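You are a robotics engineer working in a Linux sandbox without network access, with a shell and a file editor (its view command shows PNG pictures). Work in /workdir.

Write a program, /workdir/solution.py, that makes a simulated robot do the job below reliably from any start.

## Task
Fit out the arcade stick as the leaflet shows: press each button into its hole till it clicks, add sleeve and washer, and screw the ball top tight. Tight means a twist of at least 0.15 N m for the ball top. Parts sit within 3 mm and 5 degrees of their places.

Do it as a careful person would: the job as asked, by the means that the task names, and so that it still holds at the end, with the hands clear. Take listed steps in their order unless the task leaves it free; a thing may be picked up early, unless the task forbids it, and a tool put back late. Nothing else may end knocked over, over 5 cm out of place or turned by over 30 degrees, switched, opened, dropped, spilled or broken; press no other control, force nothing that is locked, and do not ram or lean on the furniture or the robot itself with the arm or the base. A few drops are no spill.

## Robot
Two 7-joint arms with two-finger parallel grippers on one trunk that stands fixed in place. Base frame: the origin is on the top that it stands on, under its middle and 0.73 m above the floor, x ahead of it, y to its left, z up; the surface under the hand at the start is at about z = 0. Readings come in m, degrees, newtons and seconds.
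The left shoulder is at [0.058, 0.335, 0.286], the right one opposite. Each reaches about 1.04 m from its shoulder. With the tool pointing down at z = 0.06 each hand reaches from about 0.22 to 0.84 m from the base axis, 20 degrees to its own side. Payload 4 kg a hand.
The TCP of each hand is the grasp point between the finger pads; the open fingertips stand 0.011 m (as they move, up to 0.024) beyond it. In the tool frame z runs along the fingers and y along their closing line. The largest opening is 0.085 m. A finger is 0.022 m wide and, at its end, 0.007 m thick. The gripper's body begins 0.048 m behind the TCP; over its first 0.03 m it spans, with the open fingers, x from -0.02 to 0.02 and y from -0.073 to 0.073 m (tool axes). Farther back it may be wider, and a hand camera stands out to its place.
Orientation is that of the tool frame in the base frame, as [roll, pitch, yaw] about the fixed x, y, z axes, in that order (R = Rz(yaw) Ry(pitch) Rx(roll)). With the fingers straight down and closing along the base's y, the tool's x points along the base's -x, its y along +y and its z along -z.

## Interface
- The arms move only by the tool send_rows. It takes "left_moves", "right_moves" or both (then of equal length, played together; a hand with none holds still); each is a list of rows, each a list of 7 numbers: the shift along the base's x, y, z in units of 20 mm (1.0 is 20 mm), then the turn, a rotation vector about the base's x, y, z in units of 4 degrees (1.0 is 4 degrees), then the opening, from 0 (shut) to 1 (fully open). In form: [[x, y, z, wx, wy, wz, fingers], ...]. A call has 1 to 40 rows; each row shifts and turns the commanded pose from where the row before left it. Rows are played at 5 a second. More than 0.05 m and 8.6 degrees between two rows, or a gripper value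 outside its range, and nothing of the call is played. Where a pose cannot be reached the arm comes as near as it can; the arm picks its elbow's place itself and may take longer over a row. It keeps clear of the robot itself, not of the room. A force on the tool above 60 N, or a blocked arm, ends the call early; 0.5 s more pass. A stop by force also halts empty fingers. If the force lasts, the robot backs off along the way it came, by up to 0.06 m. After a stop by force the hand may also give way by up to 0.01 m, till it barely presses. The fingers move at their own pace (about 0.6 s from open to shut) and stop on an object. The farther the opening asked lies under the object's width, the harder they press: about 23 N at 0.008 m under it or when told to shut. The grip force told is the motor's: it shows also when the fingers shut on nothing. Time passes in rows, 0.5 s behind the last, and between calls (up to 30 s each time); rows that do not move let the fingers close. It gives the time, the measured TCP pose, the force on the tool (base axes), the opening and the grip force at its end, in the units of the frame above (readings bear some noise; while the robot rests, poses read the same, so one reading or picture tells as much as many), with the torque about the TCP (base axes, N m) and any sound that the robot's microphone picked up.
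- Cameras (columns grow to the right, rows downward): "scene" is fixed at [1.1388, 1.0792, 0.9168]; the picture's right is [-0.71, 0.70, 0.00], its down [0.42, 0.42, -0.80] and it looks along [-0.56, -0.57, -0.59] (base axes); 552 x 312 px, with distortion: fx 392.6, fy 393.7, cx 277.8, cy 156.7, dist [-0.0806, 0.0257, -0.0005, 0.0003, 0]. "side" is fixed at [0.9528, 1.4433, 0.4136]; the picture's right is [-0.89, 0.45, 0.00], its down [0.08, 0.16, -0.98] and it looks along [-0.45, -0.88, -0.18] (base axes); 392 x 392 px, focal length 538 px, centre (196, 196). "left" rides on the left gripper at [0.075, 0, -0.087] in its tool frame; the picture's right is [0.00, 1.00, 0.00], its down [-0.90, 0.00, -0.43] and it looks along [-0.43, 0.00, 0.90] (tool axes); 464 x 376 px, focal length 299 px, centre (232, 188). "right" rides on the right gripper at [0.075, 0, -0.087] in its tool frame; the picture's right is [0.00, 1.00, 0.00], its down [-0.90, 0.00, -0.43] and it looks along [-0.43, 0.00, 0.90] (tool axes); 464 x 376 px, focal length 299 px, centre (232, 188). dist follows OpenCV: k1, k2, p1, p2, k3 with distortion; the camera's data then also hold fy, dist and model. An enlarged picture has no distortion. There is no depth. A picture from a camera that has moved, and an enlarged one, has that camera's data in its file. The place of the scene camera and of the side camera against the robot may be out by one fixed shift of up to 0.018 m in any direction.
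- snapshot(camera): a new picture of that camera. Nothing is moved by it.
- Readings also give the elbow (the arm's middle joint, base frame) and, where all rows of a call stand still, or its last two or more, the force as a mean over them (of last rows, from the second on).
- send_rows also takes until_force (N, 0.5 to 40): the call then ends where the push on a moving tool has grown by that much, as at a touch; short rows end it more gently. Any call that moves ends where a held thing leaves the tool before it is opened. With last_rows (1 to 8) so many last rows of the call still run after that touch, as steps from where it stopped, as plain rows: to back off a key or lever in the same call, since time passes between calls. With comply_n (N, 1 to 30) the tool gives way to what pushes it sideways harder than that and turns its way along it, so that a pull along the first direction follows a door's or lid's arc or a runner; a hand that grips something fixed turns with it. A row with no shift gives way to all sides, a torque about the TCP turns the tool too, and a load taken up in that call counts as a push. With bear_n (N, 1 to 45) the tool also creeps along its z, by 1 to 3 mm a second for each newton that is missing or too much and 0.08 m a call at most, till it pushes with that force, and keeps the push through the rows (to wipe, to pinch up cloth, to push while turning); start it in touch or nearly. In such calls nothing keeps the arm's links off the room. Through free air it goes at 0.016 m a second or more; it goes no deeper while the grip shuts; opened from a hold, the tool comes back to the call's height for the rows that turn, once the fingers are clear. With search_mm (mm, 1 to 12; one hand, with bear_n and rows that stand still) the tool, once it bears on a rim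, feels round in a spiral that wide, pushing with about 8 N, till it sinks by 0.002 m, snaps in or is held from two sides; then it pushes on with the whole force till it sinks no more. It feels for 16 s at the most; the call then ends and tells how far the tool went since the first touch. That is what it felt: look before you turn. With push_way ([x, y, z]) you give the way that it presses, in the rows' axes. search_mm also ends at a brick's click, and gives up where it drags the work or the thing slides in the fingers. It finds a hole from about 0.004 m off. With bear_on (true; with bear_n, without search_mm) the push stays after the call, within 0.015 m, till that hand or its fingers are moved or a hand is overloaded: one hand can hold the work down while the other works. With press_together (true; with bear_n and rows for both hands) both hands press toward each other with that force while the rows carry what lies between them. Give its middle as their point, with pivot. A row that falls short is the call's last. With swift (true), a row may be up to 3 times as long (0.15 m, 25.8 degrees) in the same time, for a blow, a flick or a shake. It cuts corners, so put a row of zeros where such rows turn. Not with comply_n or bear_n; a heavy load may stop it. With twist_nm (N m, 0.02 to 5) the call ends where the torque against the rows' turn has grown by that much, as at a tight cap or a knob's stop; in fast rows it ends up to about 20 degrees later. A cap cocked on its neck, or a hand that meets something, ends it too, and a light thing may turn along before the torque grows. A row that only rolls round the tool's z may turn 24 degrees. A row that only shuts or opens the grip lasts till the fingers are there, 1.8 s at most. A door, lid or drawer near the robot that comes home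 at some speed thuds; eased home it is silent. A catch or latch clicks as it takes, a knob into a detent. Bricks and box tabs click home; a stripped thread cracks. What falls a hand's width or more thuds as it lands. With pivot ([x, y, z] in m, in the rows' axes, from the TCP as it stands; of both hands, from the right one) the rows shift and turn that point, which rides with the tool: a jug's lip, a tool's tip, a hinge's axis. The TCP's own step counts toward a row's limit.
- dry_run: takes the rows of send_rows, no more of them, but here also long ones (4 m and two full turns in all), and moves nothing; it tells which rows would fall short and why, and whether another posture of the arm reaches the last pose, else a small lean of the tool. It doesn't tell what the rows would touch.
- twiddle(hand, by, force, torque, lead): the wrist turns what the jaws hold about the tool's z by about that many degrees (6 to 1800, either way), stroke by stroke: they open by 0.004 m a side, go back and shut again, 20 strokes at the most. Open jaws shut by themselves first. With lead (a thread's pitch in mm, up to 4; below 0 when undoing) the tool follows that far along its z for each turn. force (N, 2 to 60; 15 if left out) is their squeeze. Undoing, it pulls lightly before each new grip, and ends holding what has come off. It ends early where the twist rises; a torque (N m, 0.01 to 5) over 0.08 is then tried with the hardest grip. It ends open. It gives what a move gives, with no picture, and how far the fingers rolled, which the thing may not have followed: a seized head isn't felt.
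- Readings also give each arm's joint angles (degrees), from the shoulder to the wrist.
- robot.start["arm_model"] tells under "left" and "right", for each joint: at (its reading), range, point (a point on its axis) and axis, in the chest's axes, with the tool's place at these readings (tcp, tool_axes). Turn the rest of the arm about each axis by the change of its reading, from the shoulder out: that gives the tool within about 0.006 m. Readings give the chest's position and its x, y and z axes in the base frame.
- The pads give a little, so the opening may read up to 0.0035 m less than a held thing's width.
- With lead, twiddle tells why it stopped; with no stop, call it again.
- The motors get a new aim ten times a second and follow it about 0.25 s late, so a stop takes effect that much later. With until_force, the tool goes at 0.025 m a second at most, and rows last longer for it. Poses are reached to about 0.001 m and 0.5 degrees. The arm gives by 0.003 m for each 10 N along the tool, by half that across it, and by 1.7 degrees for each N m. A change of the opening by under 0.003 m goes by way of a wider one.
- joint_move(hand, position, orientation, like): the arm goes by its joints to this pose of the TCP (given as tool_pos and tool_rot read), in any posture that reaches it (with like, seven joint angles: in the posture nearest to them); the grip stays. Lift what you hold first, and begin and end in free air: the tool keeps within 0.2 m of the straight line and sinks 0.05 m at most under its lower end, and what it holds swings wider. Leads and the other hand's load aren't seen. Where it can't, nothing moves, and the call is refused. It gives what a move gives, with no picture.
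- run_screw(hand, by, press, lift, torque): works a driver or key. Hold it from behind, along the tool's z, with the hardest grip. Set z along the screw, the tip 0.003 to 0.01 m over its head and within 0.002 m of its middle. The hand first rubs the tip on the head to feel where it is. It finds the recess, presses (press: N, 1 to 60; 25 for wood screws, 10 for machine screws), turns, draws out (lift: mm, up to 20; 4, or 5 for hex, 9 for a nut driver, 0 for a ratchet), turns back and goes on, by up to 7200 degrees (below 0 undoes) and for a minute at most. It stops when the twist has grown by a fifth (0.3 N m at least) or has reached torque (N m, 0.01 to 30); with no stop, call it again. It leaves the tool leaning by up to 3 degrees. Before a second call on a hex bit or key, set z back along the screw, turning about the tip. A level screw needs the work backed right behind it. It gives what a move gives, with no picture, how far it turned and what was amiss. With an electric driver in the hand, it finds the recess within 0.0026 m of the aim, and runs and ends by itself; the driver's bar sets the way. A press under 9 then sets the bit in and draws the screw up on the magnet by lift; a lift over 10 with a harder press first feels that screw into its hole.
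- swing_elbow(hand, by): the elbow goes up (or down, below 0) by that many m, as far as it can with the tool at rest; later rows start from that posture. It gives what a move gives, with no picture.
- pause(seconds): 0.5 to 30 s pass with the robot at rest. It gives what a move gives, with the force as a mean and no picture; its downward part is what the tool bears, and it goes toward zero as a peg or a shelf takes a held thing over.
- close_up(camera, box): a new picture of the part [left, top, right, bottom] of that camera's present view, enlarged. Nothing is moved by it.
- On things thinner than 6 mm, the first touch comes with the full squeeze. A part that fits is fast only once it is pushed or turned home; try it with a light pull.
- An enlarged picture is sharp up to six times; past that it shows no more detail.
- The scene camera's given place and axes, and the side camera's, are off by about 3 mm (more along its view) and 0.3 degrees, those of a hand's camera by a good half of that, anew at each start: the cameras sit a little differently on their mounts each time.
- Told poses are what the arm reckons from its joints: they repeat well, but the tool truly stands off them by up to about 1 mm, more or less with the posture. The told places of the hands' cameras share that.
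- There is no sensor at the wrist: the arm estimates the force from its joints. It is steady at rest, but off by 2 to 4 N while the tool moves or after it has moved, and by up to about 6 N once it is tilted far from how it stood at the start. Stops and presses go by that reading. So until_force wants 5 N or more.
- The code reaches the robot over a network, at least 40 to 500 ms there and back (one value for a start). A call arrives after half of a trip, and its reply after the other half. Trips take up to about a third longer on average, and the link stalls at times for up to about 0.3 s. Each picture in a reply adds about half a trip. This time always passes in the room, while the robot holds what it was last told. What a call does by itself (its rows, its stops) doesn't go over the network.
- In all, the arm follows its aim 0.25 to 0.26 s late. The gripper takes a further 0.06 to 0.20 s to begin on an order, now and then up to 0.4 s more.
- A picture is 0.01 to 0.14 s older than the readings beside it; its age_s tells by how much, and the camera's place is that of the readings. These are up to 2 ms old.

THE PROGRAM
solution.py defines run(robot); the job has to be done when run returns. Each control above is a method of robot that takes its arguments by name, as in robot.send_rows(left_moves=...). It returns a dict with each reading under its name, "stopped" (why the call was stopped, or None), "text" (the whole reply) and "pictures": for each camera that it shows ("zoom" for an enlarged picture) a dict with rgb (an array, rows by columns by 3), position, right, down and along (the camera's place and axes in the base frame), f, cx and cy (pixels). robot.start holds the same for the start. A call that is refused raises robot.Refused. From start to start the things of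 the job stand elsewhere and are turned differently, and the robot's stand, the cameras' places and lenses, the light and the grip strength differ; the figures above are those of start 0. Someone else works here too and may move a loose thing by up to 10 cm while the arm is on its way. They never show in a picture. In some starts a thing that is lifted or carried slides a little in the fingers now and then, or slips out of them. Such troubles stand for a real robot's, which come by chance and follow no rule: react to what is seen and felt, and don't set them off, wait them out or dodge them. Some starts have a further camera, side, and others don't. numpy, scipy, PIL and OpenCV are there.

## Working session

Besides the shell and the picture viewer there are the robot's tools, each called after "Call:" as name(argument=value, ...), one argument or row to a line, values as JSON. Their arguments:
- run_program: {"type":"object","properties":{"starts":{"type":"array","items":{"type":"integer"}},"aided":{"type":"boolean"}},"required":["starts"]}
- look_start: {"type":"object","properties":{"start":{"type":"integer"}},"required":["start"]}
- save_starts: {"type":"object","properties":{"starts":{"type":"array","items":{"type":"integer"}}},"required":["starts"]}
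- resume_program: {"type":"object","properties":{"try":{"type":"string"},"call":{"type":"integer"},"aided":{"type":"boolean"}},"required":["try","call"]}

Start 0 reads:
t: 0.0
left_tool_pos: [0.4454, 0.6349, 0.2709]
left_tool_rot: [180.0, 0.0, -180.0]
left_ft_force: [0.0, 0.0, 0.0]
left_wrist_torque: [0.0, 0.0, 0.0]
left_finger_gap: 0.0852
left_gripper_force: 0.1
left_joint angles: [-21.3, 27.6, 27.8, 79.4, -12.9, 76.0, -130.6]
left_elbow: [0.2421, 0.4072, 0.6571]
right_tool_pos: [0.3636, -0.2578, 0.244]
right_tool_rot: [172.3, 27.6, 178.1]
right_ft_force: [0.0, 0.0, 0.0]
right_wrist_torque: [0.0, 0.0, 0.0]
right_finger_gap: 0.0852
right_gripper_force: 0.0
right_joint angles: [-62.0, -24.0, -48.3, 136.7, -47.9, 42.3, -136.2]
right_elbow: [-0.0291, -0.178, 0.668]
chest position: [-0.0002, 0.0001, 0.2858]
chest axes: [[1.0, 0.0, 0.0], [0.0, 1.0, 0.0], [0.0, 0.0, 1.0]]
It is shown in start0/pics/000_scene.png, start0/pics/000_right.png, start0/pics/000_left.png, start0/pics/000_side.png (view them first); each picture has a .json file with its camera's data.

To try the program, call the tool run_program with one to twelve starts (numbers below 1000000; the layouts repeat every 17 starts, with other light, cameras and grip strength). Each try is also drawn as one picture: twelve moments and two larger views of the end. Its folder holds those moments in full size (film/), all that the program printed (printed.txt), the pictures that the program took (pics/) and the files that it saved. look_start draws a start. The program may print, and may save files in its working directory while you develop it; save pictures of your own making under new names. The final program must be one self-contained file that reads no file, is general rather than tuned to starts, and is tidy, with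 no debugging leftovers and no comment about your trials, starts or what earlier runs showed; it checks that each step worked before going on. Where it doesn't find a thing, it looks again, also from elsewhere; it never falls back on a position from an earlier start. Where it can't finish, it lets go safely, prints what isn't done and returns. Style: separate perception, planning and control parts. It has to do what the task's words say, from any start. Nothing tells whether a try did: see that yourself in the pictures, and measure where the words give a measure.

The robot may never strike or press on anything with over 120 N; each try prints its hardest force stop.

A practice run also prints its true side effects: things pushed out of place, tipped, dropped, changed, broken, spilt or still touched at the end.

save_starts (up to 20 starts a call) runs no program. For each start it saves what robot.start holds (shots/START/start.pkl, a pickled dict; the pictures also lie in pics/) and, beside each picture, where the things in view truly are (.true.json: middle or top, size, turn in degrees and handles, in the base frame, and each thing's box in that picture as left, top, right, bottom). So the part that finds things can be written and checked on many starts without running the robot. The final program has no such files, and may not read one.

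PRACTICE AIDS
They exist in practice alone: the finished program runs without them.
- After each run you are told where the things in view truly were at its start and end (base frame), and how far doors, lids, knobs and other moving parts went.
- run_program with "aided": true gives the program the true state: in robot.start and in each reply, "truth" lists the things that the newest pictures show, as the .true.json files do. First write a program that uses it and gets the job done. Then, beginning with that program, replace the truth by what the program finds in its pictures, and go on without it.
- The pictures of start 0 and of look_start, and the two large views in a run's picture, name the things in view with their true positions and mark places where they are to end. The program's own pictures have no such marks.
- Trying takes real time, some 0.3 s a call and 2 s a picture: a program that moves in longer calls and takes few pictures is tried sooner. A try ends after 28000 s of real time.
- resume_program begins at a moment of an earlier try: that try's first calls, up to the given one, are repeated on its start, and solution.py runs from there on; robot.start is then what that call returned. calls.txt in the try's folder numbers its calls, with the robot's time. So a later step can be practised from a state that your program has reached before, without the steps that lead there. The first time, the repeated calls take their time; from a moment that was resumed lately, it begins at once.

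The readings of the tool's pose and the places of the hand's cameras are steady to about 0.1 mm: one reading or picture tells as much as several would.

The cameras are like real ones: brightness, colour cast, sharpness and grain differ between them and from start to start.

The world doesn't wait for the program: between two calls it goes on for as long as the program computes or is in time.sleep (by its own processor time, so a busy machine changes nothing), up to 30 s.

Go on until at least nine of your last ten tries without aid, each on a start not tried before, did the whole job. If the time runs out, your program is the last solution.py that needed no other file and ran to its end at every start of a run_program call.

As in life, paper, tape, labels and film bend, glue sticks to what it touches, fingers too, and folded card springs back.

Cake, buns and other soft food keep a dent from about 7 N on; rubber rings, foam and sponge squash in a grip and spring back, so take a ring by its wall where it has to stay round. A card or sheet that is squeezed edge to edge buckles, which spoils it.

```bash
cd /workdir; ls -laR . | head -60; for f in start0/pics/*.json; do echo $f; cat $f; echo; done; nproc; free -g; python3 -c "import sys, numpy, scipy, cv2, PIL; print(sys.version, numpy.__version__, scipy.__version__, cv2.__version__, PIL.__version__)"
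```

```text
.:
total 16
drwxr-xr-x  4 agent agent 4096 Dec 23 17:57 .
drwxr-xr-x 22 root  root  4096 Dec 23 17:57 ..
drwxr-xr-x  2 agent agent 4096 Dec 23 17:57 pics
drwxr-xr-x  3 agent agent 4096 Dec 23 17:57 start0

./pics:
total 8
drwxr-xr-x 2 agent agent 4096 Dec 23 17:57 .
drwxr-xr-x 4 agent agent 4096 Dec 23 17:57 ..

./start0:
total 12
drwxr-xr-x 3 agent agent 4096 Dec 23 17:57 .
drwxr-xr-x 4 agent agent 4096 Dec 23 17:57 ..
drwxr-xr-x 2 agent agent 4096 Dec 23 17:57 pics

./start0/pics:
total 1020
drwxr-xr-x 2 agent agent   4096 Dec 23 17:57 .
drwxr-xr-x 3 agent agent   4096 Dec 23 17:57 ..
-rw-r--r-- 1 agent agent    195 Jan  1  1970 000_left.json
-rw-r--r-- 1 agent agent 226735 Jan  1  1970 000_left.png
-rw-r--r-- 1 agent agent    196 Jan  1  1970 000_right.json
-rw-r--r-- 1 agent agent 245281 Jan  1  1970 000_right.png
-rw-r--r-- 1 agent agent    276 Jan  1  1970 000_scene.json
-rw-r--r-- 1 agent agent 277751 Jan  1  1970 000_scene.png
-rw-r--r-- 1 agent agent    198 Jan  1  1970 000_side.json
-rw-r--r-- 1 agent agent 263863 Jan  1  1970 000_side.png
start0/pics/000_left.json
{"position": [0.3699, 0.6353, 0.3585], "right": [0.0001, 1.0, 0.0001], "down": [0.9021, -0.0001, 0.4316], "along": [0.4316, 0.0001, -0.9021], "f": 299.4, "cx": 232.0, "cy": 188.0, "age_s": 0.037}
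start0/pics/000_right.json
{"position": [0.2557, -0.2663, 0.2861], "right": [-0.029, 0.9926, 0.1183], "down": [0.599, -0.0776, 0.797], "along": [0.8002, 0.094, -0.5923], "f": 299.4, "cx": 232.0, "cy": 188.0, "age_s": 0.013}
start0/pics/000_scene.json
{"position": [1.1388, 1.0792, 0.9168], "right": [-0.7143, 0.6999, 0.0], "down": [0.4161, 0.4247, -0.804], "along": [-0.5627, -0.5743, -0.5946], "f": 392.6, "cx": 277.8, "cy": 156.7, "fy": 393.7, "dist": [-0.0806, 0.0257, -0.0005, 0.0003, 0], "model": "radial", "age_s": 0.026}
start0/pics/000_side.json
{"position": [0.9528, 1.4433, 0.4136], "right": [-0.8905, 0.4549, 0.0], "down": [0.0816, 0.1598, -0.9838], "along": [-0.4476, -0.8761, -0.1794], "f": 538.5, "cx": 196.0, "cy": 196.0, "age_s": 0.035}
2
               total        used        free      shared  buff/cache   available
Mem:               3           0           3           0           0           3
Swap:              0           0           0
3.13.15 (main, Aug  5 2026, 12:25:43) [GCC 15.3.0] 2.3.5 1.16.1 4.12.0 12.3.0
```

View /workdir/start0/pics/000_scene.png

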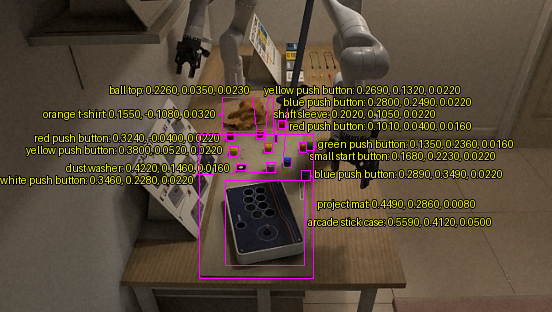

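View /workdir/start0/pics/000_right.png

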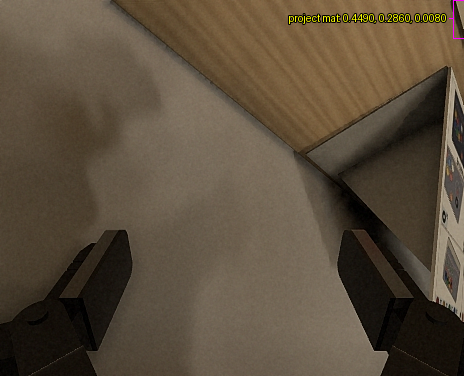

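View /workdir/start0/pics/000_left.png

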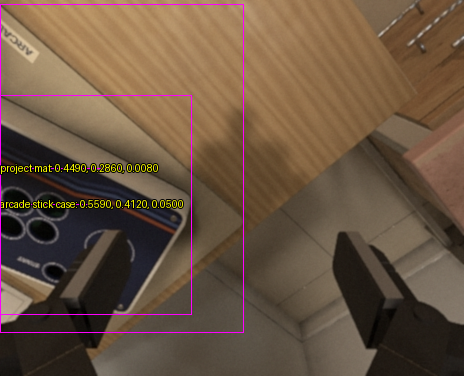

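View /workdir/start0/pics/000_side.png

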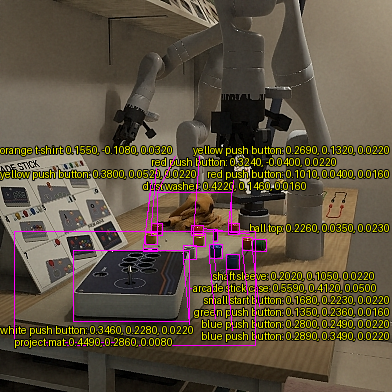

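Call:
save_starts(
  starts=[0,1,2,3,4,5,6,7,8,9,10,11,12,13,14,15,16],
)

```text
shots/0: start.pkl, pics/000_scene.true.json, pics/000_right.true.json, pics/000_left.true.json, pics/000_side.true.json
shots/1: start.pkl, pics/000_scene.true.json, pics/000_right.true.json, pics/000_left.true.json, pics/000_side.true.json
shots/2: start.pkl, pics/000_scene.true.json, pics/000_right.true.json, pics/000_left.true.json, pics/000_side.true.json
shots/3: start.pkl, pics/000_scene.true.json, pics/000_right.true.json, pics/000_left.true.json, pics/000_side.true.json
shots/4: start.pkl, pics/000_scene.true.json, pics/000_right.true.json, pics/000_left.true.json, pics/000_side.true.json
shots/5: start.pkl, pics/000_scene.true.json, pics/000_right.true.json, pics/000_left.true.json, pics/000_side.true.json
shots/6: start.pkl, pics/000_scene.true.json, pics/000_right.true.json, pics/000_left.true.json, pics/000_side.true.json
shots/7: start.pkl, pics/000_scene.true.json, pics/000_right.true.json, pics/000_left.true.json, pics/000_side.true.json
shots/8: start.pkl, pics/000_scene.true.json, pics/000_right.true.json, pics/000_left.true.json, pics/000_side.true.json
shots/9: start.pkl, pics/000_scene.true.json, pics/000_right.true.json, pics/000_left.true.json, pics/000_side.true.json
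shots/10: start.pkl, pics/000_scene.true.json, pics/000_right.true.json, pics/000_left.true.json, pics/000_side.true.json
shots/11: start.pkl, pics/000_scene.true.json, pics/000_right.true.json, pics/000_left.true.json, pics/000_side.true.json
shots/12: start.pkl, pics/000_scene.true.json, pics/000_right.true.json, pics/000_left.true.json, pics/000_side.true.json
shots/13: start.pkl, pics/000_scene.true.json, pics/000_right.true.json, pics/000_left.true.json, pics/000_side.true.json
shots/14: start.pkl, pics/000_scene.true.json, pics/000_right.true.json, pics/000_left.true.json, pics/000_side.true.json
shots/15: start.pkl, pics/000_scene.true.json, pics/000_right.true.json, pics/000_left.true.json, pics/000_side.true.json
shots/16: start.pkl, pics/000_scene.true.json, pics/000_right.true.json, pics/000_left.true.json, pics/000_side.true.json
```

```bash
cd /workdir; ls -la shots/0 shots/0/pics; cat shots/0/pics/000_scene.true.json; python3 -c "
import pickle
d=pickle.load(open('shots/0/start.pkl','rb'))
for k,v in d.items():
    if k=='pictures':
        for c,p in v.items():
            print(c,{a:(b if a!='rgb' else b.shape) for a,b in p.items()})
    else: print(k,':',v)
"
```

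```text
shots/0:
total 1996
drwxr-xr-x  3 agent agent    4096 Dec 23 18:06 .
drwxr-xr-x 19 agent agent    4096 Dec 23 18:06 ..
drwxr-xr-x  2 agent agent    4096 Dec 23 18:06 pics
-rw-r--r--  1 agent agent 2029595 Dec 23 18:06 start.pkl

shots/0/pics:
total 1044
drwxr-xr-x 2 agent agent   4096 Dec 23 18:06 .
drwxr-xr-x 3 agent agent   4096 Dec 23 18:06 ..
-rw-r--r-- 1 agent agent    195 Jan  1  1970 000_left.json
-rw-r--r-- 1 agent agent 236689 Jan  1  1970 000_left.png
-rw-r--r-- 1 agent agent   2494 Jan  1  1970 000_left.true.json
-rw-r--r-- 1 agent agent    196 Jan  1  1970 000_right.json
-rw-r--r-- 1 agent agent 261063 Jan  1  1970 000_right.png
-rw-r--r-- 1 agent agent   2469 Jan  1  1970 000_right.true.json
-rw-r--r-- 1 agent agent    276 Jan  1  1970 000_scene.json
-rw-r--r-- 1 agent agent 271895 Jan  1  1970 000_scene.png
-rw-r--r-- 1 agent agent   2877 Jan  1  1970 000_scene.true.json
-rw-r--r-- 1 agent agent    198 Jan  1  1970 000_side.json
-rw-r--r-- 1 agent agent 252456 Jan  1  1970 000_side.png
-rw-r--r-- 1 agent agent   2876 Jan  1  1970 000_side.true.json
{"time_s": 0.0, "things": [{"name": "arcade stick case", "centre": [0.559, 0.412, 0.05], "size": [0.29, 0.196, 0.087], "yaw": -121.0, "tilt": 0, "foot_top_z": [0.006, 0.093], "box": [225, 180, 304, 265]}, {"name": "shaft sleeve", "centre": [0.202, 0.105, 0.022], "size": [0.013, 0.013, 0.032], "yaw": -111.0, "tilt": 0, "foot_top_z": [0.006, 0.038], "box": [274, 134, 277, 142]}, {"name": "dust washer", "centre": [0.422, 0.146, 0.016], "size": [0.036, 0.036, 0.002], "yaw": -135.0, "tilt": 0, "foot_top_z": [0.015, 0.017], "box": [236, 164, 246, 170]}, {"name": "small start button", "centre": [0.168, 0.223, 0.022], "size": [0.027, 0.027, 0.032], "yaw": -9.0, "tilt": 0, "foot_top_z": [0.006, 0.038], "box": [299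, 142, 306, 152]}, {"name": "red push button", "centre": [0.101, 0.04, 0.016], "size": [0.033, 0.033, 0.032], "yaw": -163.0, "tilt": 0, "foot_top_z": [0.0, 0.032], "box": [278, 120, 285, 128]}, {"name": "yellow push button", "centre": [0.38, 0.052, 0.022], "size": [0.033, 0.033, 0.032], "yaw": 136.0, "tilt": 0, "foot_top_z": [0.006, 0.038], "box": [229, 146, 238, 156]}, {"name": "green push button", "centre": [0.135, 0.236, 0.016], "size": [0.033, 0.033, 0.032], "yaw": -148.0, "tilt": 85, "foot_top_z": [-0.005, 0.036], "box": [306, 141, 314, 150]}, {"name": "blue push button", "centre": [0.28, 0.249, 0.022], "size": [0.033, 0.033, 0.032], "yaw": 165.0, "tilt": 0, "foot_top_z": [0.006, 0.038], "box": [283, 157, 291, 167]}, {"name": "white push button", "centre": [0.346, 0.228, 0.022], "size": [0.033, 0.033, 0.032], "yaw": -118.0, "tilt": 0, "foot_top_z": [0.006, 0.038], "box": [266, 162, 275, 172]}, {"name": "blue push button", "centre": [0.289, 0.349, 0.022], "size": [0.033, 0.033, 0.032], "yaw": 134.0, "tilt": 0, "foot_top_z": [0.006, 0.038], "box": [301, 170, 310, 180]}, {"name": "red push button", "centre": [0.324, -0.04, 0.022], "size": [0.033, 0.033, 0.032], "yaw": -144.0, "tilt": 0, "foot_top_z": [0.006, 0.038], "box": [226, 131, 234, 140]}, {"name": "yellow push button", "centre": [0.269, 0.132, 0.022], "size": [0.033, 0.033, 0.032], "yaw": -102.0, "tilt": 0, "foot_top_z": [0.006, 0.038], "box": [264, 143, 272, 152]}, {"name": "ball top", "centre": [0.226, 0.035, 0.023], "size": [0.033, 0.033, 0.033], "yaw": 78.0, "tilt": 0, "foot_top_z": [0.006, 0.039], "box": [256, 129, 264, 138]}, {"name": "orange t-shirt", "centre": [0.155, -0.108, 0.032], "corners": [[0.256, -0.07, 0.002], [0.034, -0.088, 0.004], [0.047, -0.143, 0.004], [0.271, -0.158, 0.008]], "top_z": 0.111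, "own_corners": [[0.102, -0.167, 0.001], [0.147, -0.11, 0.001], [0.259, -0.143, 0.001], [0.062, -0.092, 0.001]], "lies_open": 0.2, "neck": [0.23, -0.065, 0.005], "box": [222, 97, 273, 131]}, {"name": "project mat", "centre": [0.449, 0.286, 0.008], "size": [0.72, 0.32, 0.015], "yaw": -135.0, "tilt": 0, "foot_top_z": [0.0, 0.015], "box": [199, 134, 313, 278]}]}stopped : None
text : t: 0.0
left_tool_pos: [0.4454, 0.6349, 0.2709]
left_tool_rot: [180.0, 0.0, -180.0]
left_ft_force: [0.0, 0.0, 0.0]
left_wrist_torque: [0.0, 0.0, 0.0]
left_finger_gap: 0.0852
left_gripper_force: 0.1
left_joint angles: [-21.3, 27.6, 27.8, 79.4, -12.9, 76.0, -130.6]
left_elbow: [0.2421, 0.4072, 0.6571]
right_tool_pos: [0.3636, -0.2578, 0.244]
right_tool_rot: [172.3, 27.6, 178.1]
right_ft_force: [0.0, 0.0, 0.0]
right_wrist_torque: [0.0, 0.0, 0.0]
right_finger_gap: 0.0852
right_gripper_force: 0.0
right_joint angles: [-62.0, -24.0, -48.3, 136.7, -47.9, 42.3, -136.2]
right_elbow: [-0.0291, -0.178, 0.668]
chest position: [-0.0002, 0.0001, 0.2858]
chest axes: [[1.0, 0.0, 0.0], [0.0, 1.0, 0.0], [0.0, 0.0, 1.0]]
t : 0.0
left_tool_pos : [0.4454, 0.6349, 0.2709]
left_tool_rot : [180.0, 0.0, -180.0]
left_ft_force : [0.0, 0.0, 0.0]
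left_wrist_torque : [0.0, 0.0, 0.0]
left_finger_gap : 0.0852
left_gripper_force : 0.1
left_joint angles : [-21.3, 27.6, 27.8, 79.4, -12.9, 76.0, -130.6]
left_elbow : [0.2421, 0.4072, 0.6571]
right_tool_pos : [0.3636, -0.2578, 0.244]
right_tool_rot : [172.3, 27.6, 178.1]
right_ft_force : [0.0, 0.0, 0.0]
right_wrist_torque : [0.0, 0.0, 0.0]
right_finger_gap : 0.0852
right_gripper_force : 0.0
right_joint angles : [-62.0, -24.0, -48.3, 136.7, -47.9, 42.3, -136.2]
right_elbow : [-0.0291, -0.178, 0.668]
chest position : [-0.0002, 0.0001, 0.2858]
chest axes : [[1.0, 0.0, 0.0], [0.0, 1.0, 0.0], [0.0, 0.0, 1.0]]
scene {'position': array([1.1388, 1.0792, 0.9168]), 'right': array([-0.7143,  0.6999,  0.    ]), 'down': array([ 0.4161,  0.4247, -0.804 ]), 'along': array([-0.5627, -0.5743, -0.5946]), 'f': 392.6, 'cx': 277.8, 'cy': 156.7, 'fy': 393.7, 'dist': array([-0.0806,  0.0257, -0.0005,  0.0003,  0.    ]), 'model': 'radial', 'age_s': 0.026, 'rgb': (312, 552, 3)}
right {'position': array([ 0.2557, -0.2663,  0.2861]), 'right': array([-0.029 ,  0.9926,  0.1183]), 'down': array([ 0.599 , -0.0776,  0.797 ]), 'along': array([ 0.8002,  0.094 , -0.5923]), 'f': 299.4, 'cx': 232.0, 'cy': 188.0, 'age_s': 0.013, 'rgb': (376, 464, 3)}
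left {'position': array([0.3699, 0.6353, 0.3585]), 'right': array([1.e-04, 1.e+00, 1.e-04]), 'down': array([ 9.021e-01, -1.000e-04,  4.316e-01]), 'along': array([ 4.316e-01,  1.000e-04, -9.021e-01]), 'f': 299.4, 'cx': 232.0, 'cy': 188.0, 'age_s': 0.037, 'rgb': (376, 464, 3)}
side {'position': array([0.9528, 1.4433, 0.4136]), 'right': array([-0.8905,  0.4549,  0.    ]), 'down': array([ 0.0816,  0.1598, -0.9838]), 'along': array([-0.4476, -0.8761, -0.1794]), 'f': 538.5, 'cx': 196.0, 'cy': 196.0, 'age_s': 0.035, 'rgb': (392, 392, 3)}
arm_model : {'left': {'at': [-21.26, 27.59, 27.77, 79.42, -12.86, 76.05, -130.61], 'range': [[-175.0, 175.0], [-126.0, 126.0], [-175.0, 175.0], [2.0, 145.0], [-175.0, 175.0], [-117.0, 117.0], [-175.0, 175.0]], 'point': [[0.06, 0.33, -0.1283], [0.0581, 0.335, 0.0], [0.1465, 0.3763, 0.1865], [0.2418, 0.4073, 0.3716], [0.378, 0.5567, 0.3201], [0.445, 0.6347, 0.2947], [0.4453, 0.6346, 0.1273]], 'axis': [[0.0, 0.0, -1.0], [-0.3627, 0.9319, 0.0], [0.4316, 0.168, 0.8863], [-0.7057, 0.6749, 0.2158], [0.6316, 0.7372, -0.2401], [-0.7595, 0.6506, -0.0002], [0.0008, 0.0006, -1.0]], 'slides': [False, False, False, False, False, False, False], 'tcp': [0.4454, 0.6347, -0.0148], 'tool_axes': [[-1.0, -0.0004, -0.0008], [-0.0004, 1.0, 0.0006], [0.0008, 0.0006, -1.0]]}, 'right': {'at': [-61.96, -24.04, -48.27, 136.73, -47.9, 42.32, -136.17], 'range': [[-175.0, 175.0], [-126.0, 126.0], [-175.0, 175.0], [2.0, 145.0], [-175.0, 175.0], [-117.0, 117.0], [-175.0, 175.0]], 'point': [[0.06, -0.33, -0.1283], [0.0553, -0.3325, 0.0], [0.0093, -0.2599, 0.1922], [-0.0292, -0.1784, 0.3824], [0.1365, -0.2537, 0.2806], [0.2199, -0.2948, 0.2299], [0.2977, -0.2747, 0.0829]], 'axis': [[0.0, 0.0, 1.0], [0.8826, 0.4701, 0.0], [0.1915, -0.3595, -0.9133], [0.267, 0.9145, -0.304], [-0.7868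, 0.389, 0.4792], [0.5919, 0.6956, 0.4071], [-0.464, -0.119, 0.8778]], 'slides': [False, False, False, False, False, False, False], 'tcp': [0.3636, -0.2578, -0.0417], 'tool_axes': [[-0.8854, 0.0293, -0.464], [-0.0295, 0.9925, 0.1189], [0.464, 0.119, -0.8778]]}}
```

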